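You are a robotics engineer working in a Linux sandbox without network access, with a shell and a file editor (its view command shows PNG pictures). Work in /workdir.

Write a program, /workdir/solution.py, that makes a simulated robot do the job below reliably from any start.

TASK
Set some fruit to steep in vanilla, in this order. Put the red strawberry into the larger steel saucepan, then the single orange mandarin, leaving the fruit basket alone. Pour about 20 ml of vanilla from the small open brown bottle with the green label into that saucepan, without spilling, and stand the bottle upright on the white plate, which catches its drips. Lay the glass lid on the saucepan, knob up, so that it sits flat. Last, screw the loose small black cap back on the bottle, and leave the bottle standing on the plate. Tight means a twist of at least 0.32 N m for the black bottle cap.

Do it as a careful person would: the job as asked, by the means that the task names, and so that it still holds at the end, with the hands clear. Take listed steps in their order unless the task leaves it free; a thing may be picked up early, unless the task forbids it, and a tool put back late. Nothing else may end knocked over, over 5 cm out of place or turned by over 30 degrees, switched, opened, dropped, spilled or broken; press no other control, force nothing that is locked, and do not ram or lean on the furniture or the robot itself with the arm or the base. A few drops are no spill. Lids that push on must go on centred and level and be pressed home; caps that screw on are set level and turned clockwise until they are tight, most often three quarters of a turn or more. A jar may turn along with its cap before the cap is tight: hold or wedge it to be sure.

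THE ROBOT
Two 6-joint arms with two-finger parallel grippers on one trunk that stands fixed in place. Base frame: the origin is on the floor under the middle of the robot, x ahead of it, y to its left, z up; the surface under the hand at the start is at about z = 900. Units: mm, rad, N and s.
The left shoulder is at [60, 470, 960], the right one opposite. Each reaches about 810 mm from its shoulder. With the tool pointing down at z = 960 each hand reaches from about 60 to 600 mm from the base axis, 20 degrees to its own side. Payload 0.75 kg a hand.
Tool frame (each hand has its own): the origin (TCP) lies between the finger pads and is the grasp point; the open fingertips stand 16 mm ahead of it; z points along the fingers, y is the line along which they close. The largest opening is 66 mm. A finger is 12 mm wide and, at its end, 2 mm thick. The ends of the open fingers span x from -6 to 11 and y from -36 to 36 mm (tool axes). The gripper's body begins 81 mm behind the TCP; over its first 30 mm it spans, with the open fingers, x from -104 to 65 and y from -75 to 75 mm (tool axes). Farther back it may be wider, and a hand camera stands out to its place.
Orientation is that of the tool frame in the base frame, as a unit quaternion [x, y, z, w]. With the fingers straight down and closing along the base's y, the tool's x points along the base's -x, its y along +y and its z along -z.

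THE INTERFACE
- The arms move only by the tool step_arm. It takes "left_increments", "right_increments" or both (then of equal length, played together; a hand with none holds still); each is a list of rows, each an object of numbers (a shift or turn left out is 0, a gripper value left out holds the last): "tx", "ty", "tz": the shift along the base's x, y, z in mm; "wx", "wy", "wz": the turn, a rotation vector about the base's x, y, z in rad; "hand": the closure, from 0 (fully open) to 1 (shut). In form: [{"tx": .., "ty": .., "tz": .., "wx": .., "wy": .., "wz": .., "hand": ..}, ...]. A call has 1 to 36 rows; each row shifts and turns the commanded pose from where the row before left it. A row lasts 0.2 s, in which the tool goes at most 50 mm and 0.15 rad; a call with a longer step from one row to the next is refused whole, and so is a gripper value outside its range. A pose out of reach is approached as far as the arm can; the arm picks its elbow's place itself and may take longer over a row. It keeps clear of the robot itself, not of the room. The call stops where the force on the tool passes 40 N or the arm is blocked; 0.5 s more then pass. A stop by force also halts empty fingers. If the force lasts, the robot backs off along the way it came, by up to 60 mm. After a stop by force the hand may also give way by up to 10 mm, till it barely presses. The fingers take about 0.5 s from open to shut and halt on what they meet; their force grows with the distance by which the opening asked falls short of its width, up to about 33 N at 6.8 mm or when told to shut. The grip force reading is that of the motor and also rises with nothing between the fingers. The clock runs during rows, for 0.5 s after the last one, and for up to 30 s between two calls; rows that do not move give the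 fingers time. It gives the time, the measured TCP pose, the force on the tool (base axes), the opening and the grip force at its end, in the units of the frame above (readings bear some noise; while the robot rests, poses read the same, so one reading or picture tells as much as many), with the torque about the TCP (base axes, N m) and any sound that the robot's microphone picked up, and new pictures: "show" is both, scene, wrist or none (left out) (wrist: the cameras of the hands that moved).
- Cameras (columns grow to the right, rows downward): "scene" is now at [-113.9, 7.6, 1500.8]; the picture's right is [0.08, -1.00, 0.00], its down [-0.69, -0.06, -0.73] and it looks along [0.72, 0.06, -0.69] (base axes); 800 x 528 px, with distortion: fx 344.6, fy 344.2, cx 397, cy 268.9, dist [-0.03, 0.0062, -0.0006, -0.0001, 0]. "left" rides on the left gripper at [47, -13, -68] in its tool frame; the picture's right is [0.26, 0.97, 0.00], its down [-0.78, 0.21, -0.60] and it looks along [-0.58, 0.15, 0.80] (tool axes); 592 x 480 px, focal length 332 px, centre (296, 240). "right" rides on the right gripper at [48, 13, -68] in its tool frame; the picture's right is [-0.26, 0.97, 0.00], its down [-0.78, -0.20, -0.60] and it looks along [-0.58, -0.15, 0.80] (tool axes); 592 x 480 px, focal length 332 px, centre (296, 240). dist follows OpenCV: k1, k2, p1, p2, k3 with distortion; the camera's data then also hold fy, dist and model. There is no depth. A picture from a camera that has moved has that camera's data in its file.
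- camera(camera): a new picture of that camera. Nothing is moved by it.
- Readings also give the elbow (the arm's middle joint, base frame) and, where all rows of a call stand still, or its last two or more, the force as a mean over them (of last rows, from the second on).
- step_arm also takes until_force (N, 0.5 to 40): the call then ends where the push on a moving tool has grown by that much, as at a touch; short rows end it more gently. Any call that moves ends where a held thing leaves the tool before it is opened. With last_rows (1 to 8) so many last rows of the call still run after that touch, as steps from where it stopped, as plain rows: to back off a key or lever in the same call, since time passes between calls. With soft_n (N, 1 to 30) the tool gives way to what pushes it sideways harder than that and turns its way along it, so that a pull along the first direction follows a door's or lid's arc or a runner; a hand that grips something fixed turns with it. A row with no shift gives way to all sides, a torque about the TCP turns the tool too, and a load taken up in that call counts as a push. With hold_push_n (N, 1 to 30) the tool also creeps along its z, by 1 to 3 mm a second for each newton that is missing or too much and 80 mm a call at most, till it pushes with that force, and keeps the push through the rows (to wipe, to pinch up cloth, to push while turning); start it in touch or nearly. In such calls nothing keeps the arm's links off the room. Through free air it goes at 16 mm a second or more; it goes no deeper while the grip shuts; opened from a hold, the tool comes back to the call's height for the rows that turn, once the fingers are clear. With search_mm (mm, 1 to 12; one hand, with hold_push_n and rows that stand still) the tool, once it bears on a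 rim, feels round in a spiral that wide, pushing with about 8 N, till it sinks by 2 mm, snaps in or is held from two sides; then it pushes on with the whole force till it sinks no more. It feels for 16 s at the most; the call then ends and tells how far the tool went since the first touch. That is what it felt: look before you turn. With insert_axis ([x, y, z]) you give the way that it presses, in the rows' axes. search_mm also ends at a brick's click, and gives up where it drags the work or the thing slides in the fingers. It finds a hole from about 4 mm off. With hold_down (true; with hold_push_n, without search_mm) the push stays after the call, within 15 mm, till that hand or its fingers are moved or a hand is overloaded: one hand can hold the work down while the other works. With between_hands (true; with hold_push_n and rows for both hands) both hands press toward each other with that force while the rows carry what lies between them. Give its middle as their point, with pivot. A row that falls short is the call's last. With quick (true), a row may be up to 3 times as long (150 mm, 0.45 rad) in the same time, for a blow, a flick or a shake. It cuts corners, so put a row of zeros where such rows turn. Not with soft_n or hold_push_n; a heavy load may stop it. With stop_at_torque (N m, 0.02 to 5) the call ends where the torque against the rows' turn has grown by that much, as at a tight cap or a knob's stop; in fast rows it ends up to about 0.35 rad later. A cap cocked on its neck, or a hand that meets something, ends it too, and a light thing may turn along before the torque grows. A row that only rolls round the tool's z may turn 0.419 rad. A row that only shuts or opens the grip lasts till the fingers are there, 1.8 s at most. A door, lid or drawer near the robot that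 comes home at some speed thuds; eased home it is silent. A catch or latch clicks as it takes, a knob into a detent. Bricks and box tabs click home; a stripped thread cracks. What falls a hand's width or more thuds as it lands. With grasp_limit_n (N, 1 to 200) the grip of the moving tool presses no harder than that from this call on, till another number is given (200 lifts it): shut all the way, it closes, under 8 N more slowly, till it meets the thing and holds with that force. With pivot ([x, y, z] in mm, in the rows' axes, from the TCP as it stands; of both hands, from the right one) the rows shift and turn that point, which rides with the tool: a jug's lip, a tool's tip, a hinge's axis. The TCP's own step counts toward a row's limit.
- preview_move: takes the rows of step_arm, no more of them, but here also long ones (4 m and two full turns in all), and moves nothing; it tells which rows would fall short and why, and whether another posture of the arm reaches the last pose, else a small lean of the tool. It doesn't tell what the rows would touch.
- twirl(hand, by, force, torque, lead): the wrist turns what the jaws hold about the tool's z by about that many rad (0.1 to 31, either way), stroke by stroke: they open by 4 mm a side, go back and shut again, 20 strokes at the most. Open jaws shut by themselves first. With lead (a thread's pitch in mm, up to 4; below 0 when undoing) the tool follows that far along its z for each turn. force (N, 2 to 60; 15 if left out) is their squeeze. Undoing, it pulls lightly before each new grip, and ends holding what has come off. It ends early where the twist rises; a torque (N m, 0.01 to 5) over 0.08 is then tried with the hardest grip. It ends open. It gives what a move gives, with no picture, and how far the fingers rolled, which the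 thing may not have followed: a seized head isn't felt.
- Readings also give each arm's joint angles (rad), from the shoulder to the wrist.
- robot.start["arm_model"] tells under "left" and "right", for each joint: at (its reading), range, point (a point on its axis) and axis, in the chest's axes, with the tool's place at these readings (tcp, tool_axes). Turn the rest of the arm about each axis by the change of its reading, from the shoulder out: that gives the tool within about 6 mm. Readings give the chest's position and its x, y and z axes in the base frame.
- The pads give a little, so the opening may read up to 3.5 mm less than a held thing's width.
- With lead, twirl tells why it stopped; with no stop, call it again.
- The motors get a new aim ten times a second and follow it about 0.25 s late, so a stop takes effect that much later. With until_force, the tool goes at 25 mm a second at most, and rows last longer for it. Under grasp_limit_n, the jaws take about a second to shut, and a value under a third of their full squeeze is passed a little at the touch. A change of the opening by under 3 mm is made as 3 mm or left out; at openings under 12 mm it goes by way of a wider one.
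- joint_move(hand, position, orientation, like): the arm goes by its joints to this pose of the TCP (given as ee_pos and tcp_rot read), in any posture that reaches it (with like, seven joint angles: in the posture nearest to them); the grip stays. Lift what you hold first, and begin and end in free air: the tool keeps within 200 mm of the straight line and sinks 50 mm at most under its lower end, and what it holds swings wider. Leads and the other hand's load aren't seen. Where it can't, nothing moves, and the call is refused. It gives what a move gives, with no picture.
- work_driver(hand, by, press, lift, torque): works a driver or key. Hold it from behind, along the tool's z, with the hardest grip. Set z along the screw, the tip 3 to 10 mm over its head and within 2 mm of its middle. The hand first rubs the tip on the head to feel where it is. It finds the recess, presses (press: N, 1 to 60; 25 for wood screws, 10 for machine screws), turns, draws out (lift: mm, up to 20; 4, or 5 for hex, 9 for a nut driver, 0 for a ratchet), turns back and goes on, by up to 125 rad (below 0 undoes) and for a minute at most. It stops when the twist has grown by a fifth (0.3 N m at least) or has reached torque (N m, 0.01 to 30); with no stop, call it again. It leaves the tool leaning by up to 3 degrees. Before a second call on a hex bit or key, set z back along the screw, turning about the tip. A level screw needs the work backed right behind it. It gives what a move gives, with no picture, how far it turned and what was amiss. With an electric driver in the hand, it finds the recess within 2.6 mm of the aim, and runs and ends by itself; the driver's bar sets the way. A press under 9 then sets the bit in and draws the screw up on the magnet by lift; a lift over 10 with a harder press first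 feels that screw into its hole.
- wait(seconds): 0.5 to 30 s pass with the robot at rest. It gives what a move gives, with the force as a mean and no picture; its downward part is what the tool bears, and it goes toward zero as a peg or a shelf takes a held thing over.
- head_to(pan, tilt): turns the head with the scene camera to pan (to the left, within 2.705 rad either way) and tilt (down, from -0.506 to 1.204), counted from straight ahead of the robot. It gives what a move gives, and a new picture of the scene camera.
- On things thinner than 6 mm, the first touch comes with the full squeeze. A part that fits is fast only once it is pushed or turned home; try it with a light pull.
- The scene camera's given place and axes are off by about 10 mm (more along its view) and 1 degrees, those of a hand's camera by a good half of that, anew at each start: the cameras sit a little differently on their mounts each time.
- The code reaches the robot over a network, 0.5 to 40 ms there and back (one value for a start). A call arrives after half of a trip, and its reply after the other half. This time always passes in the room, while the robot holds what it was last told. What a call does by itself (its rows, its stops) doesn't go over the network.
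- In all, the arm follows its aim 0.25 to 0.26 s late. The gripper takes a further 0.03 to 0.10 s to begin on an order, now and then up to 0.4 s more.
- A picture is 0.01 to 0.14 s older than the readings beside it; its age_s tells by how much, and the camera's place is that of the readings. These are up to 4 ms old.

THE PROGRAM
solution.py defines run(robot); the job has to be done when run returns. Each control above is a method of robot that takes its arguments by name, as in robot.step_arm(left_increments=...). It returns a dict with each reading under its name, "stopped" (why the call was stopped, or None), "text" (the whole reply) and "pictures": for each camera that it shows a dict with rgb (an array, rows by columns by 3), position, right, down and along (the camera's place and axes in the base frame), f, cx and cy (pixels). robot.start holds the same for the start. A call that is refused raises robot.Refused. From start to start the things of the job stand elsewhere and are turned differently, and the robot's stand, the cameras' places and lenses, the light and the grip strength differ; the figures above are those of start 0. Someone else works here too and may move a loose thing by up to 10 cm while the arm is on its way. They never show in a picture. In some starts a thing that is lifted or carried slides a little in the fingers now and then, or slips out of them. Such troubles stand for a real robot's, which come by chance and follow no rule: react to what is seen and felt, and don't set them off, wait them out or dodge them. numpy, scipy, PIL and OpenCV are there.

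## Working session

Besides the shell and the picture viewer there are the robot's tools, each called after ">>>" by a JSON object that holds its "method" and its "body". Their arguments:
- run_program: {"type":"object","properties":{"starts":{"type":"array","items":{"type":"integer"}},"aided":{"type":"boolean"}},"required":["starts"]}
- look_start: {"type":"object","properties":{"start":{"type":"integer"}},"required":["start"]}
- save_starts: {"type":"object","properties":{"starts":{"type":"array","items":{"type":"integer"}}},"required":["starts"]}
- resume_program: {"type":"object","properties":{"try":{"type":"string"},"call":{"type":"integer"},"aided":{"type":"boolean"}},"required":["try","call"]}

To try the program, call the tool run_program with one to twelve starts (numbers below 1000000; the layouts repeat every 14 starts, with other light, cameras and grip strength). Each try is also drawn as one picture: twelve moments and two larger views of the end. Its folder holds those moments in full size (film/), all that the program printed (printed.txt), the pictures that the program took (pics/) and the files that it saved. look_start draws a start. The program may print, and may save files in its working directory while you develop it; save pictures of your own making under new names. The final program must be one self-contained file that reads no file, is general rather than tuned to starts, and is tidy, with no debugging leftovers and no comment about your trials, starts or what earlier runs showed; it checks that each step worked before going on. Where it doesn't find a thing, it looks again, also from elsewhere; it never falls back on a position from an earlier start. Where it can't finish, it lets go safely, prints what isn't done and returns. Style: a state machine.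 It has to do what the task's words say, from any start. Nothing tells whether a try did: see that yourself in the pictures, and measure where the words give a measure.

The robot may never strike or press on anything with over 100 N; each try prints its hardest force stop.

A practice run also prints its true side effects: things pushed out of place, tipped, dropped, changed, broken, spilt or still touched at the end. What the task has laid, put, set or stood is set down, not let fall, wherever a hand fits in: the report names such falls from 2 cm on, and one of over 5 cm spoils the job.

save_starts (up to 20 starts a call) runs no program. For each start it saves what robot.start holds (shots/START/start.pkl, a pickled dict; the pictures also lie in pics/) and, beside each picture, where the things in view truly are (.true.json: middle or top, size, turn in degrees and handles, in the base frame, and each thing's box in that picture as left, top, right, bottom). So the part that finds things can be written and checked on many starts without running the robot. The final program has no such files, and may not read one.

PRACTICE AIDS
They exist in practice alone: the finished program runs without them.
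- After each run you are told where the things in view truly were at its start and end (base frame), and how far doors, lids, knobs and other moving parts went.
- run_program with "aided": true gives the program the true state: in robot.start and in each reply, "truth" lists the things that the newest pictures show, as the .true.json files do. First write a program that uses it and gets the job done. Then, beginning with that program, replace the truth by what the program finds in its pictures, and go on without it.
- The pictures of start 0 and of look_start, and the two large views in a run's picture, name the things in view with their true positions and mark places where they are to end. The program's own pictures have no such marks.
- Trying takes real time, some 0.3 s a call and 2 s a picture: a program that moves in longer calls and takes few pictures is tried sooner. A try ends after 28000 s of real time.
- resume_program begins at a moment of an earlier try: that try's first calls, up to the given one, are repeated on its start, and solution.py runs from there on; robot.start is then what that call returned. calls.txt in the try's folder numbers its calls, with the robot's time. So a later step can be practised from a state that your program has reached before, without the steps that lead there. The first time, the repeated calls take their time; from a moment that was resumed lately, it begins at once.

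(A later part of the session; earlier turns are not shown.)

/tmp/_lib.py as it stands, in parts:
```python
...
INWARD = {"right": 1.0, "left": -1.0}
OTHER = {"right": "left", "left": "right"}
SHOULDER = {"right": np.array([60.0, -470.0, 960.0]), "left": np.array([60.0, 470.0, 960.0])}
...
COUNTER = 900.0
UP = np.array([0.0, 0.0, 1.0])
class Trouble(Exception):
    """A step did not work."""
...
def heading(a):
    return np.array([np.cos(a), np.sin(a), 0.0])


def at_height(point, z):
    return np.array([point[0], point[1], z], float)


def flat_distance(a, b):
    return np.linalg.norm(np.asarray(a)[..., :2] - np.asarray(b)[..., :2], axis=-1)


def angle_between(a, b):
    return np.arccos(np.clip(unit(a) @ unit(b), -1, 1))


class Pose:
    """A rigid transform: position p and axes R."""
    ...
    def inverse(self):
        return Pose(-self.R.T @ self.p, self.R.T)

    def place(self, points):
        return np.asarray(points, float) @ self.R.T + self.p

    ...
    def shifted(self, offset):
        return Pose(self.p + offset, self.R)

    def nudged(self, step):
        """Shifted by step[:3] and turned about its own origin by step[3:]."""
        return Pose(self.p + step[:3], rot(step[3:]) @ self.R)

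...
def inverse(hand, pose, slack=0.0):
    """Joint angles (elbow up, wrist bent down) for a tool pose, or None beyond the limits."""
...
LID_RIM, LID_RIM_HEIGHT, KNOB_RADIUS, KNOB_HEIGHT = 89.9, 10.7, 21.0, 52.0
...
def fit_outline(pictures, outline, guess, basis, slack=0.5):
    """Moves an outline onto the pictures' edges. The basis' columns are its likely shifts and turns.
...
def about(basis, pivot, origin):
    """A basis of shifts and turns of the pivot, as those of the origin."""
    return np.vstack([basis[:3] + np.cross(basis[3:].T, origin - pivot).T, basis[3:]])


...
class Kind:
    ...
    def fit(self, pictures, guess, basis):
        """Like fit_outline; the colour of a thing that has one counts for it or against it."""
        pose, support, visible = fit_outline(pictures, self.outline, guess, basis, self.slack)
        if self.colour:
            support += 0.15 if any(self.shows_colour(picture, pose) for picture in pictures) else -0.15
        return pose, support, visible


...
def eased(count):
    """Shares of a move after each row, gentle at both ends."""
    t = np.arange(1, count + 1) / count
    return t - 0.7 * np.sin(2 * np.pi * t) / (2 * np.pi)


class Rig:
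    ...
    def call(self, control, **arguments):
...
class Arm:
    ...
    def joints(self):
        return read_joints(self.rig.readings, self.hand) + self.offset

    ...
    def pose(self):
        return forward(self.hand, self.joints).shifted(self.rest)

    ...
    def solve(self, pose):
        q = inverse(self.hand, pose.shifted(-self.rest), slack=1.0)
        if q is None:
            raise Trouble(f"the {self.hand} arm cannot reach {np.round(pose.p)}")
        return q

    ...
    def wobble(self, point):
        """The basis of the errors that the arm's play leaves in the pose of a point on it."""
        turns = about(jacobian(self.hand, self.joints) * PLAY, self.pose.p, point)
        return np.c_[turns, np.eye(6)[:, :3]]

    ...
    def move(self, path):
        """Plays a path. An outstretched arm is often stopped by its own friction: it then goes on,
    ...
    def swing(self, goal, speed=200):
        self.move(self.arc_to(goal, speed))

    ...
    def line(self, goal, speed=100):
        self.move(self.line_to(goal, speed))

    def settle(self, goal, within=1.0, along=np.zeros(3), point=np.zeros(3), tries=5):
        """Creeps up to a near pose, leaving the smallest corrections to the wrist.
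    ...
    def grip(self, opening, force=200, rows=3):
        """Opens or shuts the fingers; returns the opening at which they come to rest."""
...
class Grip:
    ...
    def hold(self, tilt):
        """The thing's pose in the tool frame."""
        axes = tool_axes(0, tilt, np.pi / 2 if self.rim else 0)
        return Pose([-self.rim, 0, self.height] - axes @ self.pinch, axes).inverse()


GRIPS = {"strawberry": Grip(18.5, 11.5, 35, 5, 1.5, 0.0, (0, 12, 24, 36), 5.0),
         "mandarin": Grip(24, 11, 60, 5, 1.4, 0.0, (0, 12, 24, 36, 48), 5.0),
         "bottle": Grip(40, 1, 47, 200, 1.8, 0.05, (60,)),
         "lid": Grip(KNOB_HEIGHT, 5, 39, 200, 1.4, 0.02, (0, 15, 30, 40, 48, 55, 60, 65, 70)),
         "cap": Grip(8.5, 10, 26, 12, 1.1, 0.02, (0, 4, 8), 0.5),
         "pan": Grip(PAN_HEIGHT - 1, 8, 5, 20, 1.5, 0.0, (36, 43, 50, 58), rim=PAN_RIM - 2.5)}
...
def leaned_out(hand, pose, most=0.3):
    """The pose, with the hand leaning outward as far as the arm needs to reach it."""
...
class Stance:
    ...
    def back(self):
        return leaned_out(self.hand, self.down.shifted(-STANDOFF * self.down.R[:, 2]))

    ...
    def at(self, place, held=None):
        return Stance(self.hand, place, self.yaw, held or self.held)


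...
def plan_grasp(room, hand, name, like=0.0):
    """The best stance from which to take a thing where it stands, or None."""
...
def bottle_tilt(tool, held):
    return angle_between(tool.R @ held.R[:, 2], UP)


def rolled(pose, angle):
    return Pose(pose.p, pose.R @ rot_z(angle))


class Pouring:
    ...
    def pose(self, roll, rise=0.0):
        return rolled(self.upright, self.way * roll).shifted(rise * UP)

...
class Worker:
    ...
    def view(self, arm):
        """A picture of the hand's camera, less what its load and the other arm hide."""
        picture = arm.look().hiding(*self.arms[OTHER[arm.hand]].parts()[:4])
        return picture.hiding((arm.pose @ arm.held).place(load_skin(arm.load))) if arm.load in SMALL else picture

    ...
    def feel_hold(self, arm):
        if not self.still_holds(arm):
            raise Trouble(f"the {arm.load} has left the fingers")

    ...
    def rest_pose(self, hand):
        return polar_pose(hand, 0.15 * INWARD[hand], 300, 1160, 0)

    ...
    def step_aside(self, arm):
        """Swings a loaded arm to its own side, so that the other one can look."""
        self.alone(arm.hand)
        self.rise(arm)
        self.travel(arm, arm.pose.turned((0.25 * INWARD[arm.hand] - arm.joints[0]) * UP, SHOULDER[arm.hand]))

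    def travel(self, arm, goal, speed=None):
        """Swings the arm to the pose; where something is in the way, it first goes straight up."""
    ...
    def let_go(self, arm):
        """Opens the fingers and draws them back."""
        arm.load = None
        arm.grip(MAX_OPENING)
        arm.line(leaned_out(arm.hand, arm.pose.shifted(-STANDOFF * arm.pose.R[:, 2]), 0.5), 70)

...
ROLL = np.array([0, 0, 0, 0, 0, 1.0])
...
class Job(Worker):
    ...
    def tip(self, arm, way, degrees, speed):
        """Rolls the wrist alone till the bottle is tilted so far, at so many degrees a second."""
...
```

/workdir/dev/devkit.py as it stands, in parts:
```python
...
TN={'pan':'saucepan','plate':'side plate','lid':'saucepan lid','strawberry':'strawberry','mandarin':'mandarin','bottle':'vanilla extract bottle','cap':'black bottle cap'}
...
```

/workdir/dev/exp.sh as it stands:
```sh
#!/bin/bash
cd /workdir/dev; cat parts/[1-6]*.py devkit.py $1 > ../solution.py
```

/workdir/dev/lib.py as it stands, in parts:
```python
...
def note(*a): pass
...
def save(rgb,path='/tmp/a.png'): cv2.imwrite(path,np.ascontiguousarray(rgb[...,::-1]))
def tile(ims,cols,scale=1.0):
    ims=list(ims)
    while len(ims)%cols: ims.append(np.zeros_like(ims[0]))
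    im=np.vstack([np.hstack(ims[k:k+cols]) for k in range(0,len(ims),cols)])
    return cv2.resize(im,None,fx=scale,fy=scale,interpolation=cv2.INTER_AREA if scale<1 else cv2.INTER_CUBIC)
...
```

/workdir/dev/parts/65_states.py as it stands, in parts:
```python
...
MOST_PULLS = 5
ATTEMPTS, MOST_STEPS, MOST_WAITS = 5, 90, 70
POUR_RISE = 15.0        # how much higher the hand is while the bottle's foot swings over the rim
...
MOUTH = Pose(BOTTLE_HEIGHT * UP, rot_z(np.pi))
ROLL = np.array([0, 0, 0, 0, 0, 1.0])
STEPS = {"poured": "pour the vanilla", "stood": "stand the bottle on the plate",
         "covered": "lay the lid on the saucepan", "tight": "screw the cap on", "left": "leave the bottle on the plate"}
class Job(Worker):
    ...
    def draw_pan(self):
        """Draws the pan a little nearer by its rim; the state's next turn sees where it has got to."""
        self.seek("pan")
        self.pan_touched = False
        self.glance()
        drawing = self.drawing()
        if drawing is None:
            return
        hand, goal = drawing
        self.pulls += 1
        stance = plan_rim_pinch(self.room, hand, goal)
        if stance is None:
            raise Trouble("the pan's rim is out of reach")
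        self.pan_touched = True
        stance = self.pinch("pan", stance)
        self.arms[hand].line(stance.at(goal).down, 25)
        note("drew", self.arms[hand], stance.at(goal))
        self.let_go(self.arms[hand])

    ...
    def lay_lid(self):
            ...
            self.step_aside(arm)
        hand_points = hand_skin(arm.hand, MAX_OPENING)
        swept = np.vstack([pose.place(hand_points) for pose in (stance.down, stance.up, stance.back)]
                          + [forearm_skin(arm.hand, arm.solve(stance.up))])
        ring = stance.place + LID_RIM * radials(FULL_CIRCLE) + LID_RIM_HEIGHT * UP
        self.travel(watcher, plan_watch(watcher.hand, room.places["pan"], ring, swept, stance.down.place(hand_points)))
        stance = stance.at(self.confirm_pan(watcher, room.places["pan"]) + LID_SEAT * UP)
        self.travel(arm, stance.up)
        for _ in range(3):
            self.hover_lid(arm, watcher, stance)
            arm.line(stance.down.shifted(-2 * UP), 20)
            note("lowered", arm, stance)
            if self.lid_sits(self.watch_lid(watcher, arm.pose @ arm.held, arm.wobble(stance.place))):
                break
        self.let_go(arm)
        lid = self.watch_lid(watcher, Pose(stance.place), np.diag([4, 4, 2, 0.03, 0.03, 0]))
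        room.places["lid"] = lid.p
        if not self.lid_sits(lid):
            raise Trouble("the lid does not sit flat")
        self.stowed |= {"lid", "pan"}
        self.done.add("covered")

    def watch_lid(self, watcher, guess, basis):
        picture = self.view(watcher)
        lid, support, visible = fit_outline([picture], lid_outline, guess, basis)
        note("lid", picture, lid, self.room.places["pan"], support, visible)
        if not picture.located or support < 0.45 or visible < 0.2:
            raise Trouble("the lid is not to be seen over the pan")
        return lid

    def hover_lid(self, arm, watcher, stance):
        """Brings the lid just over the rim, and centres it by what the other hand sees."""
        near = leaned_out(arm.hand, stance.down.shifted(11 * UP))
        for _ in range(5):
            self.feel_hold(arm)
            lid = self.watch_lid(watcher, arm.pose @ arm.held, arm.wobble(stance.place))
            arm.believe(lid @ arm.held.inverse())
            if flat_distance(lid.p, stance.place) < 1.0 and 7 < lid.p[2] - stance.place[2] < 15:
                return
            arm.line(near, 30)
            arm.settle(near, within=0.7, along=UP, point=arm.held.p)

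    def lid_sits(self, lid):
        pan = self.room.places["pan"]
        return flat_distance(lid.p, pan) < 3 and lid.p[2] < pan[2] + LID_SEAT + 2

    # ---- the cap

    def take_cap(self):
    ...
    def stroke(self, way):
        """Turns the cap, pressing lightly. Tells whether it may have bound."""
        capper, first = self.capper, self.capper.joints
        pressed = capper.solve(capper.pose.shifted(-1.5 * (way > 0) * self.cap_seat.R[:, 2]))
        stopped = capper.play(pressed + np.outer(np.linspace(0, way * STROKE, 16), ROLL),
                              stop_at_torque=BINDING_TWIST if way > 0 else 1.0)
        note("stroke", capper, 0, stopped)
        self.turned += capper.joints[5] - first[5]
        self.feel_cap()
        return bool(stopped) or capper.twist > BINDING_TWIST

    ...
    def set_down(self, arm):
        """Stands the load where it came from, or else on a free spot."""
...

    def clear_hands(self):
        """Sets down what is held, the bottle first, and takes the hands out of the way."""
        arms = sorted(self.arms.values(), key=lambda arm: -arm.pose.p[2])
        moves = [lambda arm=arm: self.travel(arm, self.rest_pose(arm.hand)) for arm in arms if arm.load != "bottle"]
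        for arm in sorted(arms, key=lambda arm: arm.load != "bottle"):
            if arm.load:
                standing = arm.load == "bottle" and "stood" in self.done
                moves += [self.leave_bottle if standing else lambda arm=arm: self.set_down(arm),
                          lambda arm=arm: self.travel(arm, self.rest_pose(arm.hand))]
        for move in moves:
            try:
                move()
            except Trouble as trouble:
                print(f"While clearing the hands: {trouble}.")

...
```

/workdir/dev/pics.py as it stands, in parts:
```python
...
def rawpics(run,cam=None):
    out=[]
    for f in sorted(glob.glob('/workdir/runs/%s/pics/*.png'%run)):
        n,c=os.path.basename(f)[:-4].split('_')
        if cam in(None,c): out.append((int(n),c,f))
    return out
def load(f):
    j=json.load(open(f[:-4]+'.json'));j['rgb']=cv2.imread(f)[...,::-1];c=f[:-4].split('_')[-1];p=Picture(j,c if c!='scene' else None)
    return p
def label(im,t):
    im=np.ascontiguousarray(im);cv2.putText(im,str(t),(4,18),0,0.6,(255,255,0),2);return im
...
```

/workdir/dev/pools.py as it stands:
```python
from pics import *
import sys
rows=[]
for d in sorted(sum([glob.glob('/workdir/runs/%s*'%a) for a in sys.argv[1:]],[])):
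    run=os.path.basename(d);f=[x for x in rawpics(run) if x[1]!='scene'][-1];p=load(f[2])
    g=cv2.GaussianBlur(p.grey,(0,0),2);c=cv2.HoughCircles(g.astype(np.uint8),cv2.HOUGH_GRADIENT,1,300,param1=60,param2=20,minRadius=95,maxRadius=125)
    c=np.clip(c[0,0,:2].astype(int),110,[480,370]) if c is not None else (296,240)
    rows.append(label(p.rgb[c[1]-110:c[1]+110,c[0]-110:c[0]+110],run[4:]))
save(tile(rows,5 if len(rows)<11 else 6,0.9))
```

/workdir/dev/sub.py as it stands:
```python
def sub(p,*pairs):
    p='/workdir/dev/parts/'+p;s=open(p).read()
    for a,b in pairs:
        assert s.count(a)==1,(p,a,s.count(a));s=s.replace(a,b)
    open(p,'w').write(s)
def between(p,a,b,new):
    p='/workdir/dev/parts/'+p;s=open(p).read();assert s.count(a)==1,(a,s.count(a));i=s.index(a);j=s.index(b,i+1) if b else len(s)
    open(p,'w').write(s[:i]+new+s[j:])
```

```bash
cd /workdir/dev; cat ed.sh; ./ed.sh <<'E'
between('65_states.py','        for _ in range(3):\n            self.hover_lid','    def lid_sits','''        for _ in range(3):
            stance = self.hover_lid(arm, watcher, stance)
            arm.line(stance.down.shifted(-2 * UP), 20)
            note("lowered", arm, stance)
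            if self.lid_sits(self.watch_lid(watcher, arm.pose @ arm.held, arm.wobble(stance.place))):
                break
        self.let_go(arm)
        lid = self.watch_lid(watcher, Pose(stance.place), np.diag([4, 4, 2, 0.03, 0.03, 0]))
        room.places["lid"] = lid.p
        if not self.lid_sits(lid):
            raise Trouble("the lid does not sit flat")
        self.stowed |= {"lid", "pan"}
        self.done.add("covered")

    def watch_lid(self, watcher, guess, basis):
        """The pose in which the other hand sees the lid, which may hang askew by its knob."""
        picture = self.view(watcher)
        askew = about(0.03 * np.eye(6)[:, 3:5], guess.place(KNOB_HEIGHT * UP), guess.p)
        fits = [fit_outline([picture], lid_outline, guess.nudged(askew @ start), np.c_[basis, askew])
                for start in ((0, 0), (2.5, 0), (-2.5, 0), (0, 2.5), (0, -2.5))]
        lid, support, visible = max(fits, key=lambda fit: fit[1] - 0.5 * angle_between(fit[0].R[:, 2], guess.R[:, 2]))
        note("lid", picture, lid, self.room.places["pan"], support, visible)
        if not picture.located or support < 0.45 or visible < 0.2:
            raise Trouble("the lid is not to be seen over the pan")
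        return lid

    def hover_lid(self, arm, watcher, stance):
        """Levels and centres the lid just over the rim, by what the other hand sees; returns the stance that lays it."""
        for _ in range(5):
            self.feel_hold(arm)
            lid = self.watch_lid(watcher, arm.pose @ arm.held, arm.wobble(stance.place))
            arm.held = arm.pose.inverse() @ lid
            stance = stance.at(stance.place, arm.held)
            if (flat_distance(lid.p, stance.place) < 1.0 and 7 < lid.p[2] - stance.place[2] < 15
                    and angle_between(lid.R[:, 2], UP) < 0.035):
                break
            near = leaned_out(arm.hand, stance.down.shifted(11 * UP))
            arm.line(near, 30)
            arm.settle(near, within=0.7, along=UP, point=arm.held.p)
        return stance

''')
sub('65_states.py',
('''        if stance is None:
            self.set_down(arm)
            raise Trouble("the pan has moved out of this hand's reach")
        if (bearing''','''        if stance is None or self.failures.get("lay_lid") == 2:
            self.set_down(arm)
            raise Trouble("the lid has to be taken anew")
        if (bearing'''),
('''        """Turns the cap, pressing lightly. Tells whether it may have bound."""
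        capper, first = self.capper, self.capper.joints
        pressed = capper.solve(capper.pose.shifted(-1.5 * (way > 0) * self.cap_seat.R[:, 2]))
''','''        """Turns the cap, while the shoulder keeps it down on the neck. Tells whether it may have bound."""
        capper, first = self.capper, self.capper.joints
        pressed = first + (way > 0) * PRESS
'''),
('ROLL = np.array([0, 0, 0, 0, 0, 1.0])\n','ROLL, PRESS = np.array([0, 0, 0, 0, 0, 1.0]), np.array([0, 0.005, 0, 0, 0, 0])\n'),
('ATTEMPTS, MOST_STEPS, MOST_WAITS = 5, 90, 70','ATTEMPTS, MOST_STEPS, MOST_WAITS = 5, 90, 250'),
('''        moves = [lambda arm=arm: self.travel(arm, self.rest_pose(arm.hand)) for arm in arms if arm.load != "bottle"]
''','''        moves = [lambda arm=arm: self.retire(arm) for arm in arms if arm.load != "bottle"]
'''),
('''                          lambda arm=arm: self.travel(arm, self.rest_pose(arm.hand))]
''','''                          lambda arm=arm: self.retire(arm)]
'''),
('''    def clear_hands(self):
''','''    def retire(self, arm):
        """Takes a hand out of the way; the lid and the bottle stay level."""
        if arm.load in ("lid", "bottle"):
            self.step_aside(arm)
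        else:
            self.travel(arm, self.rest_pose(arm.hand))

    def clear_hands(self):
'''))
E
grep -n "wait" ../runs/050_start107/calls.txt | head -8; grep -n "wait" ../runs/050_start106/calls.txt | head -8; cat e19.py e28.py; python pools.py 050 2>&1 | tail -12
```

```text
#!/bin/bash
python -c "
import sys;sys.path.insert(0,'/workdir/dev')
from sub import *
exec(sys.stdin.read())"
272:272 377.1 s wait
274:274 379.6 s wait
277:277 383.6 s wait
434:434 661.1 s wait
436:436 665.6 s wait
438:438 669.2 s wait
440:440 672.7 s wait
442:442 676.2 s wait
211:211 302.6 s wait
213:213 305.1 s wait
216:216 309.1 s wait
359:359 550.8 s wait
361:361 555.3 s wait
363:363 558.8 s wait
def body(job,spy):
    room=job.room
    b=at_height(spy.truth[TN['bottle']]['centre'],COUNTER)
    room.places={'bottle':b,'plate':np.array([0,2000.,900])}
    st=plan_grasp(room,'right','bottle');arm=job.arms['right']
    arm.swing(leaned_out('right',st.back.shifted(110*UP)),300);arm.line(st.back,150);arm.settle(st.back,2);arm.line(st.down,100);arm.grip(0)
    arm.load,arm.held='bottle',st.held
    arm.line(leaned_out('right',st.down.shifted(130*UP)),150)
    way=-np.sign(arm.joints[5])
    arm.move(arm.joints+np.outer(np.linspace(0,2.5*way,9)[1:],ROLL));job.rig.call('wait',seconds=7)
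    print('V0 tilt %.0f w %.0f'%(np.degrees(bottle_tilt(arm.pose,arm.held)),arm.opening))
def body(job,spy):
    load_state(job,'045_start32',302)
    states(job)
    for _ in range(4):
        spy.wait(seconds=2);spy.camera(camera='scene');say(tr('strawberry'),tr('mandarin'))
```

```bash
cd /workdir/dev; cat > dump.py <<'E'
def dump_bottle(job,arm):
    side=-INWARD[arm.hand] if INWARD['right']>0 else INWARD[arm.hand]
    y=-1 if arm.hand=='right' else 1
    arm.line(leaned_out(arm.hand,arm.pose.shifted(45*UP)),100)
    job.tip(arm,1 if arm.joints[5]>0 else -1,0,60) if bottle_tilt(arm.pose,arm.held)>0.4 else 0
    q=arm.joints.copy();goal=q.copy();goal[0]=0.12*y
    arm.move(q+np.outer(eased(14),goal-q))
    p=arm.pose;reach=flat_distance(p.p,SHOULDER[arm.hand]);to=p.shifted(-(reach-400)*heading(goal[0])+(1040-p.p[2])*UP) if reach>400 else p
    try: arm.line(to,120)
    except Trouble as t: print(t)
    way=-np.sign(arm.joints[5])
    arm.move(arm.joints+np.outer(np.linspace(0,2.5*way,9)[1:],ROLL));job.rig.call('wait',seconds=7)
    print('dumped at',(arm.pose@arm.held).place([0,0,123]),'tilt %.0f w %.0f'%(np.degrees(bottle_tilt(arm.pose,arm.held)),arm.opening))
E
cat dump.py > e30.py; cat >> e30.py <<'E'
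def body(job,spy):
    arm=min(job.arms.values(),key=lambda a:a.opening)
    arm.load,arm.held='bottle',GRIPS['bottle'].hold(np.radians(60))
    print(arm.hand,arm.joints,np.degrees(bottle_tilt(arm.pose,arm.held)))
    other=job.arms[OTHER[arm.hand]]
    other.line(leaned_out(other.hand,other.pose.shifted(40*UP)),100)
    q=other.joints.copy();goal=q.copy();goal[0]=0
    other.move(q+np.outer(eased(10),goal-q))
    ups=[(bottle_tilt(rolled(arm.pose,r),arm.held),r) for r in np.linspace(-1.5,1.5,61)]
    arm.line(leaned_out(arm.hand,arm.pose.shifted(20*UP)),100)
    arm.move(arm.joints+np.outer(eased(8)*min(ups)[1],ROLL))
    dump_bottle(job,arm)
E
cat dump.py > e31.py; cat >> e31.py <<'E'
def body(job,spy):
    room=job.room
    b=at_height(spy.truth[TN['bottle']]['centre'],COUNTER)
    room.places={'bottle':b,'plate':np.array([0,2000.,900])}
    st=plan_grasp(room,'right','bottle');arm=job.arms['right']
    arm.swing(leaned_out('right',st.back.shifted(110*UP)),300);arm.line(st.back,150);arm.settle(st.back,2);arm.line(st.down,100);arm.grip(0)
    arm.load,arm.held='bottle',st.held
    arm.line(leaned_out('right',st.down.shifted(90*UP)),150)
    dump_bottle(job,arm)
E
./exp.sh e31.py
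```

```text
(no output)
```

>>> {"method": "run_program", "body": {"starts": [106,107], "aided": true}}

```text
start 106: the program ran to its end; ended at 29 s after 10 calls; force stops 0; side effects: vanilla bottle tipped; spilled 57 ml or g; vanilla bottle is still touched; something was spilt; picture: runs/051_start106/film.png
truly, at the start (base frame, mm): strawberry middle [424.0, -285.0, 922.0], turned -128.0 degrees; saucepan middle [693.0, -20.0, 949.0], turned 0.0 degrees; mandarin middle [569.0, 125.0, 923.0], turned 4.0 degrees; vanilla extract bottle middle [541.0, -335.0, 962.0], turned 170.0 degrees; side plate middle [373.0, -114.0, 910.0], turned 18.0 degrees; saucepan lid middle [390.0, 205.0, 929.0], turned 176.0 degrees; silicone spatula middle [430.0, 450.0, 906.0], turned -90.0 degrees; black bottle cap middle [422.0, -98.0, 914.0], turned 18.0 degrees
truly, at the end (base frame, mm): strawberry middle [424.0, -285.0, 922.0], turned -128.0 degrees; saucepan middle [693.0, -20.0, 949.0], turned 0.0 degrees; mandarin middle [569.0, 125.0, 923.0], turned 4.0 degrees; vanilla extract bottle middle [414.0, -674.0, 1046.0], turned 3.0 degrees; side plate middle [373.0, -114.0, 910.0], turned 18.0 degrees; saucepan lid middle [390.0, 205.0, 929.0], turned 176.0 degrees; silicone spatula middle [430.0, 450.0, 906.0], turned -90.0 degrees; tea towel middle [520.0, -978.0, 903.0], its own corners [[345.0, -876.0, 901.0], [347.0, -881.0, 903.0], [354.0, -879.0, 904.0], [359.0, -879.0, 906.0]], 26% lying open; ramekin middle [650.0, -460.0, 923.0], turned -90.0 degrees; ramekin middle [780.0, -470.0, 923.0], turned -90.0 degrees
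truly, parts that move: dial turns from 0 (shut) to 355 (open) degrees: 0 at the start, 0 to 0 on the way, 0 at the end
dumped at [ 461.9 -632.4 1021.2] tilt 109 w 46
sim 29 s, real 42 s

start 107: the program ran to its end; ended at 30 s after 10 calls; force stops 0; side effects: vanilla bottle tipped; spilled 57 ml or g; vanilla bottle is still touched; something was spilt; picture: runs/051_start107/film.png
truly, at the start (base frame, mm): strawberry middle [294.0, -306.0, 922.0], turned -5.0 degrees; saucepan middle [693.0, -20.0, 949.0], turned 0.0 degrees; mandarin middle [563.0, 222.0, 923.0], turned 161.0 degrees; vanilla extract bottle middle [545.0, -209.0, 962.0], turned -132.0 degrees; side plate middle [395.0, -60.0, 910.0], turned -90.0 degrees; saucepan lid middle [362.0, 186.0, 929.0], turned -171.0 degrees; black bottle cap middle [395.0, -112.0, 914.0], turned -90.0 degrees; silicone spatula middle [430.0, 450.0, 906.0], turned -90.0 degrees
truly, at the end (base frame, mm): strawberry middle [294.0, -306.0, 922.0], turned -5.0 degrees; saucepan middle [693.0, -20.0, 949.0], turned 0.0 degrees; mandarin middle [563.0, 222.0, 923.0], turned 161.0 degrees; vanilla extract bottle middle [421.0, -677.0, 1046.0], turned -19.0 degrees; side plate middle [395.0, -60.0, 910.0], turned -90.0 degrees; saucepan lid middle [362.0, 186.0, 929.0], turned -171.0 degrees; silicone spatula middle [430.0, 450.0, 906.0], turned -90.0 degrees; tea towel middle [520.0, -978.0, 903.0], its own corners [[345.0, -876.0, 901.0], [347.0, -881.0, 903.0], [354.0, -879.0, 904.0], [359.0, -879.0, 906.0]], 26% lying open; ramekin middle [650.0, -460.0, 923.0], turned -90.0 degrees; ramekin middle [780.0, -470.0, 923.0], turned -90.0 degrees
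truly, parts that move: dial turns from 0 (shut) to 355 (open) degrees: 0 at the start, 0 to 0 on the way, 0 at the end
dumped at [ 452.9 -626.  1026. ] tilt 109 w 48
sim 30 s, real 43 s
```

```bash
cd /workdir/dev; ./exp.sh e30.py
```

```text
(no output)
```

>>> {"method": "resume_program", "body": {"try": "050_start106", "call": 216, "aided": true}}

```text
start 106: the program ran to its end; ended at 341 s after 9 calls; force stops 0; side effects: vanilla bottle tipped; spilled 47 ml or g; vanilla bottle is still touched; something was spilt; picture: runs/052_start106/film.png
truly, at the start (base frame, mm): strawberry middle [424.0, -285.0, 922.0], turned -128.0 degrees; saucepan middle [693.0, -20.0, 949.0], turned 0.0 degrees; mandarin middle [569.0, 125.0, 923.0], turned 4.0 degrees; vanilla extract bottle middle [541.0, -335.0, 962.0], turned 170.0 degrees; side plate middle [373.0, -114.0, 910.0], turned 18.0 degrees; saucepan lid middle [390.0, 205.0, 929.0], turned 176.0 degrees; silicone spatula middle [430.0, 450.0, 906.0], turned -90.0 degrees; black bottle cap middle [422.0, -98.0, 914.0], turned 18.0 degrees
truly, at the end (base frame, mm): strawberry middle [565.0, -87.0, 921.0], turned 154.0 degrees; saucepan middle [653.0, -30.0, 949.0], turned 5.0 degrees; mandarin middle [552.0, -31.0, 928.0], turned -16.0 degrees; vanilla extract bottle middle [419.0, -635.0, 1052.0], turned 118.0 degrees; side plate middle [373.0, -114.0, 910.0], turned 18.0 degrees; saucepan lid middle [390.0, 205.0, 929.0], turned 176.0 degrees; hob power key middle [644.0, 455.0, 903.0], slid to -0.0 (shut 0.0, open 2.0); hob plus key middle [644.0, 492.0, 903.0], slid to -0.0 (shut 0.0, open 2.0); hob minus key middle [644.0, 520.0, 903.0], slid to -0.0 (shut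 0.0, open 2.0); back right ring key middle [644.0, 557.0, 903.0], slid to -0.0 (shut 0.0, open 2.0); mixer cord middle [780.0, 484.0, 909.0]; front right ring key middle [644.0, 583.0, 903.0], slid to -0.0 (shut 0.0, open 2.0); ramekin middle [650.0, -460.0, 923.0], turned -90.0 degrees; back left ring key middle [644.0, 609.0, 903.0], slid to -0.0 (shut 0.0, open 2.0); steel mixing bowl middle [723.0, 704.0, 973.0], turned -90.0 degrees; front left ring key middle [644.0, 635.0, 903.0], slid to -0.0 (shut 0.0, open 2.0)
truly, parts that move: hob power key slides from 0 (shut) to 2 (open) mm: -0 at the start, -0 to -0 on the way, -0 at the end; hob plus key slides from 0 (shut) to 2 (open) mm: -0 at the start, -0 to -0 on the way, -0 at the end; hob minus key slides from 0 (shut) to 2 (open) mm: -0 at the start, -0 to -0 on the way, -0 at the end; back right ring key slides from 0 (shut) to 2 (open) mm: -0 at the start, -0 to -0 on the way, -0 at the end; front right ring key slides from 0 (shut) to 2 (open) mm: -0 at the start, -0 to -0 on the way, -0 at the end; back left ring key slides from 0 (shut) to 2 (open) mm: -0 at the start, -0 to -0 on the way, -0 at the end; front left ring key slides from 0 (shut) to 2 (open) mm: -0 at the start, -0 to -0 on the way, -0 at the end; top baking drawer slides from 0 (shut) to 380 (open) mm: 0 at the start, 0 to 0 on the way, 0 at the end
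right [ 0.8  0.5  1.3 -1.3  0.8  0.4] 57.27267718702658
dumped at [ 423.2 -582.7 1018. ] tilt 117 w 45
sim 341 s, real 65 s
```

```bash
cd /workdir/dev; python - <<'E'
import re
s=open('dump.py').read()
s=s.replace("""    arm.move(arm.joints+np.outer(np.linspace(0,2.5*way,9)[1:],ROLL))""","""    rolls=np.linspace(0,3.05,60)*way;tl=[np.degrees(bottle_tilt(rolled(arm.pose,r),arm.held)) for r in rolls]
    r=rolls[np.argmin(np.abs(np.array(tl)-117))]
    arm.move(arm.joints+np.outer(np.linspace(0,r,9)[1:],ROLL))""")
old=open('dump.py').read();open('dump.py','w').write(s)
for f in('e30.py','e31.py'): open(f,'w').write(open(f).read().replace(old,s)) if False else None
for f in('e30.py','e31.py'):
    t=open(f).read().replace(old,s);open(f,'w').write(t)
E
./exp.sh e31.py
```

```text
(no output)
```

>>> {"method": "run_program", "body": {"starts": [106,107], "aided": true}}

```text
start 106: the program ran to its end; ended at 29 s after 10 calls; force stops 0; side effects: vanilla bottle tipped; spilled 62 ml or g; vanilla bottle is still touched; something was spilt; picture: runs/053_start106/film.png
truly, at the start (base frame, mm): strawberry middle [424.0, -285.0, 922.0], turned -128.0 degrees; saucepan middle [693.0, -20.0, 949.0], turned 0.0 degrees; mandarin middle [569.0, 125.0, 923.0], turned 4.0 degrees; vanilla extract bottle middle [541.0, -335.0, 962.0], turned 170.0 degrees; side plate middle [373.0, -114.0, 910.0], turned 18.0 degrees; saucepan lid middle [390.0, 205.0, 929.0], turned 176.0 degrees; silicone spatula middle [430.0, 450.0, 906.0], turned -90.0 degrees; black bottle cap middle [422.0, -98.0, 914.0], turned 18.0 degrees
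truly, at the end (base frame, mm): strawberry middle [424.0, -285.0, 922.0], turned -128.0 degrees; saucepan middle [693.0, -20.0, 949.0], turned 0.0 degrees; mandarin middle [569.0, 125.0, 923.0], turned 4.0 degrees; vanilla extract bottle middle [415.0, -670.0, 1041.0], turned 5.0 degrees; side plate middle [373.0, -114.0, 910.0], turned 18.0 degrees; saucepan lid middle [390.0, 205.0, 929.0], turned 176.0 degrees; silicone spatula middle [430.0, 450.0, 906.0], turned -90.0 degrees; tea towel middle [520.0, -978.0, 903.0], its own corners [[345.0, -876.0, 901.0], [347.0, -881.0, 903.0], [354.0, -879.0, 904.0], [359.0, -879.0, 906.0]], 26% lying open; ramekin middle [650.0, -460.0, 923.0], turned -90.0 degrees
truly, parts that move: dial turns from 0 (shut) to 355 (open) degrees: 0 at the start, 0 to 0 on the way, 0 at the end
dumped at [ 445.2 -624.2 1014.6] tilt 116 w 46
sim 29 s, real 36 s

start 107: the program ran to its end; ended at 31 s after 11 calls; force stops 0; side effects: vanilla bottle tipped; spilled 59 ml or g; vanilla bottle is still touched; something was spilt; picture: runs/053_start107/film.png
truly, at the start (base frame, mm): strawberry middle [294.0, -306.0, 922.0], turned -5.0 degrees; saucepan middle [693.0, -20.0, 949.0], turned 0.0 degrees; mandarin middle [563.0, 222.0, 923.0], turned 161.0 degrees; vanilla extract bottle middle [545.0, -209.0, 962.0], turned -132.0 degrees; side plate middle [395.0, -60.0, 910.0], turned -90.0 degrees; saucepan lid middle [362.0, 186.0, 929.0], turned -171.0 degrees; black bottle cap middle [395.0, -112.0, 914.0], turned -90.0 degrees; silicone spatula middle [430.0, 450.0, 906.0], turned -90.0 degrees
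truly, at the end (base frame, mm): strawberry middle [294.0, -306.0, 922.0], turned -5.0 degrees; saucepan middle [693.0, -20.0, 949.0], turned 0.0 degrees; mandarin middle [563.0, 222.0, 923.0], turned 161.0 degrees; vanilla extract bottle middle [414.0, -679.0, 1044.0], turned -7.0 degrees; side plate middle [395.0, -60.0, 910.0], turned -90.0 degrees; saucepan lid middle [362.0, 186.0, 929.0], turned -171.0 degrees; silicone spatula middle [430.0, 450.0, 906.0], turned -90.0 degrees; tea towel middle [520.0, -978.0, 903.0], its own corners [[345.0, -876.0, 901.0], [347.0, -881.0, 903.0], [354.0, -879.0, 904.0], [359.0, -879.0, 906.0]], 26% lying open; ramekin middle [650.0, -460.0, 923.0], turned -90.0 degrees
truly, parts that move: dial turns from 0 (shut) to 355 (open) degrees: 0 at the start, 0 to 0 on the way, 0 at the end
dumped at [ 431.5 -619.9 1014.7] tilt 116 w 48
sim 31 s, real 36 s
```

```bash
cd /workdir/dev; ./exp.sh e30.py
```

```text
(no output)
```

>>> {"method": "resume_program", "body": {"try": "050_start107", "call": 277, "aided": true}}

```text
start 107: the program ran to its end; ended at 415 s after 9 calls; force stops 7, the hardest at 40 N; side effects: vanilla bottle tipped; spilled 30 ml or g; vanilla bottle is still touched; something was spilt; picture: runs/054_start107/film.png
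truly, at the start (base frame, mm): strawberry middle [294.0, -306.0, 922.0], turned -5.0 degrees; saucepan middle [693.0, -20.0, 949.0], turned 0.0 degrees; mandarin middle [563.0, 222.0, 923.0], turned 161.0 degrees; vanilla extract bottle middle [545.0, -209.0, 962.0], turned -132.0 degrees; side plate middle [395.0, -60.0, 910.0], turned -90.0 degrees; saucepan lid middle [362.0, 186.0, 929.0], turned -171.0 degrees; black bottle cap middle [395.0, -112.0, 914.0], turned -90.0 degrees; silicone spatula middle [430.0, 450.0, 906.0], turned -90.0 degrees
truly, at the end (base frame, mm): strawberry middle [604.0, 8.0, 921.0], turned -141.0 degrees; saucepan middle [660.0, -38.0, 949.0], turned 6.0 degrees; mandarin middle [549.0, -43.0, 928.0], turned 171.0 degrees; vanilla extract bottle middle [429.0, -594.0, 1057.0], turned 100.0 degrees; side plate middle [395.0, -60.0, 910.0], turned -90.0 degrees; saucepan lid middle [362.0, 186.0, 929.0], turned -171.0 degrees; hob power key middle [644.0, 455.0, 903.0], slid to -0.0 (shut 0.0, open 2.0); hob plus key middle [644.0, 492.0, 903.0], slid to -0.0 (shut 0.0, open 2.0); hob minus key middle [644.0, 520.0, 903.0], slid to -0.0 (shut 0.0, open 2.0); ramekin middle [650.0, -460.0, 923.0], turned -90.0 degrees; back right ring key middle [644.0, 557.0, 903.0], slid to -0.0 (shut 0.0, open 2.0); mixer cord middle [780.0, 484.0, 909.0]; front right ring key middle [644.0, 583.0, 903.0], slid to -0.0 (shut 0.0, open 2.0); back left ring key middle [644.0, 609.0, 903.0], slid to -0.0 (shut 0.0, open 2.0); steel mixing bowl middle [723.0, 704.0, 973.0], turned -90.0 degrees; front left ring key middle [644.0, 635.0, 903.0], slid to -0.0 (shut 0.0, open 2.0)
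truly, parts that move: hob power key slides from 0 (shut) to 2 (open) mm: -0 at the start, -0 to -0 on the way, -0 at the end; hob plus key slides from 0 (shut) to 2 (open) mm: -0 at the start, -0 to -0 on the way, -0 at the end; hob minus key slides from 0 (shut) to 2 (open) mm: -0 at the start, -0 to -0 on the way, -0 at the end; back right ring key slides from 0 (shut) to 2 (open) mm: -0 at the start, -0 to -0 on the way, -0 at the end; front right ring key slides from 0 (shut) to 2 (open) mm: -0 at the start, -0 to -0 on the way, -0 at the end; back left ring key slides from 0 (shut) to 2 (open) mm: -0 at the start, -0 to -0 on the way, -0 at the end; front left ring key slides from 0 (shut) to 2 (open) mm: -0 at the start, -0 to -0 on the way, -0 at the end; top baking drawer slides from 0 (shut) to 380 (open) mm: 0 at the start, 0 to 0 on the way, 0 at the end
right [ 0.7  0.6  1.2 -1.1  0.5  0.2] 53.99688747412723
dumped at [ 416.2 -544.8 1022.8] tilt 116 w 47
sim 415 s, real 437 s
```

```bash
cd /workdir/dev; cat parts/57_gauge.py; cat pools.py; sed -n 225,280p ../runs/050_start107/calls.txt | tr '\n' ';'; echo; sed -n 180,218p ../runs/050_start106/calls.txt | tr '\n' ';'; python - <<'E'
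from pics import *
print([(n,c[0]) for n,c,f in rawpics('050_start107') if 230<n<330])
print([(n,c[0]) for n,c,f in rawpics('050_start106') if 170<n<260])
E
```

```text
# ----------------------------------------------------------------------------------------------
# Measuring the vanilla: from its first drops on, the bottle gives an even amount for each degree
# ----------------------------------------------------------------------------------------------

WANTED_ML = 20.0
ML_PER_DEGREE = 4.5
DRY_TILT, LAST_TILT, TILT_STEP = 77.0, 100.0, 0.4     # degrees
FIRST_SPECKS, FIRST_ML = 50.0, 3.3    # when so many square mm are speckled, so much is on its way
SURE_SPECKS, WET_SPECKS = 170.0, 260.0
CALM_AREA = 60.0                      # square mm that may change while all lies still


def disc(size):
    return cv2.getStructuringElement(cv2.MORPH_ELLIPSE, (size, size))


def lightness(picture):
    return np.log(cv2.GaussianBlur(picture.grey, (0, 0), 0.7) + 12)


class Lookout:
    """Compares the pictures that a resting camera takes of the pan's inside with its first ones."""

    def __init__(self, pictures, pan):
        self.first = pictures[0]
        opening = pan + PAN_HEIGHT * UP + (PAN_INSIDE - 6) * radials(FULL_CIRCLE)
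        self.inside = self.first.clear & ~self.first.hiding(opening).clear
        self.pixel_area = (np.linalg.norm(self.first.pose.p - pan) / self.first.f) ** 2
        self.old_spots = cv2.dilate(np.max([self.spots(picture) for picture in pictures], 0), disc(7))

    @staticmethod
    def spots(picture):
        """How much darker each small spot is than its surroundings."""
        return cv2.morphologyEx(lightness(picture), cv2.MORPH_BLACKHAT, disc(7))

    def specks(self, picture, in_front):
        """The area of the new drops, beside the fruit's own markings and what the clouds of points hide."""
        self.inside &= cv2.erode(self.first.hiding(*in_front).clear.astype(np.uint8), np.ones((15, 15))) > 0
        red = cv2.morphologyEx(coloured(picture, "red").astype(np.uint8), cv2.MORPH_OPEN, disc(5))
        orange = cv2.morphologyEx(coloured(picture, "orange").astype(np.uint8), cv2.MORPH_CLOSE, disc(15))
        fruit = cv2.dilate(red, disc(11)) | cv2.morphologyEx(orange, cv2.MORPH_GRADIENT, disc(7))
        return self.pixel_area * np.sum((self.spots(picture) - self.old_spots)[self.inside & (fruit == 0)] > 0.13)

    def change(self, picture):
        """The area that has changed by more than the camera's creep and flicker account for."""
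        before, now = lightness(self.first), lightness(picture)
        now -= np.median((now - before)[self.inside])
        beyond = np.maximum(cv2.erode(before, disc(7)) - now, now - cv2.dilate(before, disc(7)))
        return self.pixel_area * np.sum(beyond[self.inside] > 0.15)
from pics import *
import sys
rows=[]
for d in sorted(sum([glob.glob('/workdir/runs/%s*'%a) for a in sys.argv[1:]],[])):
    run=os.path.basename(d);f=[x for x in rawpics(run) if x[1]!='scene'][-1];p=load(f[2])
    g=cv2.GaussianBlur(p.grey,(0,0),2);c=cv2.HoughCircles(g.astype(np.uint8),cv2.HOUGH_GRADIENT,1,300,param1=60,param2=20,minRadius=95,maxRadius=125)
    c=np.clip(c[0,0,:2].astype(int),110,[480,370]) if c is not None else (296,240)
    rows.append(label(p.rgb[c[1]-110:c[1]+110,c[0]-110:c[0]+110],run[4:]))
save(tile(rows,5 if len(rows)<11 else 6,0.9))
225 348.0 s camera;226 348.9 s step_arm;227 348.9 s camera;228 349.9 s step_arm;229 349.9 s camera;230 350.8 s step_arm;231 350.8 s camera;232 351.8 s step_arm;233 351.8 s camera;234 352.7 s step_arm;235 352.7 s camera;236 353.7 s step_arm;237 353.7 s camera;238 354.6 s step_arm;239 354.6 s camera;240 355.6 s step_arm;241 355.6 s camera;242 356.5 s step_arm;243 356.5 s camera;244 357.5 s step_arm;245 357.5 s camera;246 358.4 s step_arm;247 358.4 s camera;248 359.4 s step_arm;249 359.4 s camera;250 360.3 s step_arm;251 360.3 s camera;252 361.3 s step_arm;253 361.3 s camera;254 362.2 s step_arm;255 362.2 s camera;256 363.2 s step_arm;257 363.2 s camera;258 364.1 s step_arm;259 364.1 s camera;260 365.0 s step_arm;261 365.1 s camera;262 366.0 s step_arm;263 366.0 s camera;264 366.9 s step_arm;265 366.9 s camera;266 367.9 s step_arm;267 367.9 s camera;268 371.0 s step_arm;269 372.5 s step_arm;270 373.4 s step_arm;271 374.6 s step_arm;272 377.1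 s wait;273 377.1 s camera;274 379.6 s wait;275 379.6 s camera;276 381.6 s step_arm;277 383.6 s wait;278 385.3 s step_arm;279 388.4 s step_arm;280 394.7 s step_arm;
180 282.2 s camera;181 283.1 s step_arm;182 283.1 s camera;183 284.1 s step_arm;184 284.1 s camera;185 285.0 s step_arm;186 285.0 s camera;187 286.0 s step_arm;188 286.1 s camera;189 287.0 s step_arm;190 287.0 s camera;191 287.9 s step_arm;192 287.9 s camera;193 288.9 s step_arm;194 288.9 s camera;195 289.8 s step_arm;196 289.8 s camera;197 290.7 s step_arm;198 290.8 s camera;199 291.7 s step_arm;200 291.7 s camera;201 292.6 s step_arm;202 292.6 s camera;203 293.6 s step_arm;204 293.6 s camera;205 294.5 s step_arm;206 294.5 s camera;207 295.5 s step_arm;208 295.5 s camera;209 298.6 s step_arm;210 300.1 s step_arm;211 302.6 s wait;212 302.6 s camera;213 305.1 s wait;214 305.2 s camera;215 307.1 s step_arm;216 309.1 s wait;217 310.6 s step_arm;218 313.8 s step_arm;[(232, 'l'), (234, 'l'), (236, 'l'), (238, 'l'), (240, 'l'), (242, 'l'), (244, 'l'), (246, 'l'), (248, 'l'), (250, 'l'), (252, 'l'), (254, 'l'), (257, 'l'), (259, 'l'), (261, 'l'), (263, 'l'), (265, 'l'), (267, 'l'), (269, 'l'), (271, 'l'), (273, 'l'), (275, 'l'), (277, 'l'), (279, 'l'), (281, 'l'), (283, 'l'), (285, 'l'), (287, 'l'), (289, 'l'), (291, 'l'), (293, 'l'), (295, 'l'), (302, 'l'), (304, 'l'), (311, 'l'), (312, 'l'), (314, 's'), (316, 'r'), (321, 'r'), (324, 'l'), (325, 's'), (328, 'r')]
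[(171, 'r'), (172, 's'), (175, 'l'), (176, 'r'), (182, 'l'), (184, 'l'), (186, 'l'), (188, 'l'), (190, 'l'), (192, 'l'), (194, 'l'), (196, 'l'), (198, 'l'), (200, 'l'), (203, 'l'), (205, 'l'), (207, 'l'), (209, 'l'), (211, 'l'), (213, 'l'), (215, 'l'), (217, 'l'), (219, 'l'), (221, 'l'), (223, 'l'), (225, 'l'), (227, 'l'), (229, 'l'), (231, 'l'), (233, 'l'), (238, 'l'), (240, 'l'), (247, 'l'), (248, 'l'), (250, 's'), (252, 'r'), (257, 'r')]
```

```bash
cd /workdir/dev; cat > t73.py <<'E'
from pics import *
import sys
def crop(f,c,r=100):
    im=cv2.imread(f)[...,::-1];return cv2.resize(im[c[1]-r:c[1]+r,c[0]-r:c[0]+r],(300,300),interpolation=cv2.INTER_CUBIC)
ims=[]
for run,ns in (('050_start107',(271,279,283,285,287,289,291,293,295,302,304,311)),('050_start106',(215,219,221,223,225,227,229,231,233,238,240,247))):
    P={n:f for n,c,f in rawpics(run)}
    p=load(P[ns[0]]);g=cv2.GaussianBlur(p.grey,(0,0),2);c=cv2.HoughCircles(g.astype(np.uint8),cv2.HOUGH_GRADIENT,1,300,param1=60,param2=20,minRadius=85,maxRadius=125)
    c=np.clip(c[0,0,:2].astype(int),105,[480,370]);print(c)
    ims+=[label(crop(P[n],c,105),n) for n in ns]
save(tile(ims,6,1))
E
python t73.py
```

```text
[379 124]
[361 107]
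```

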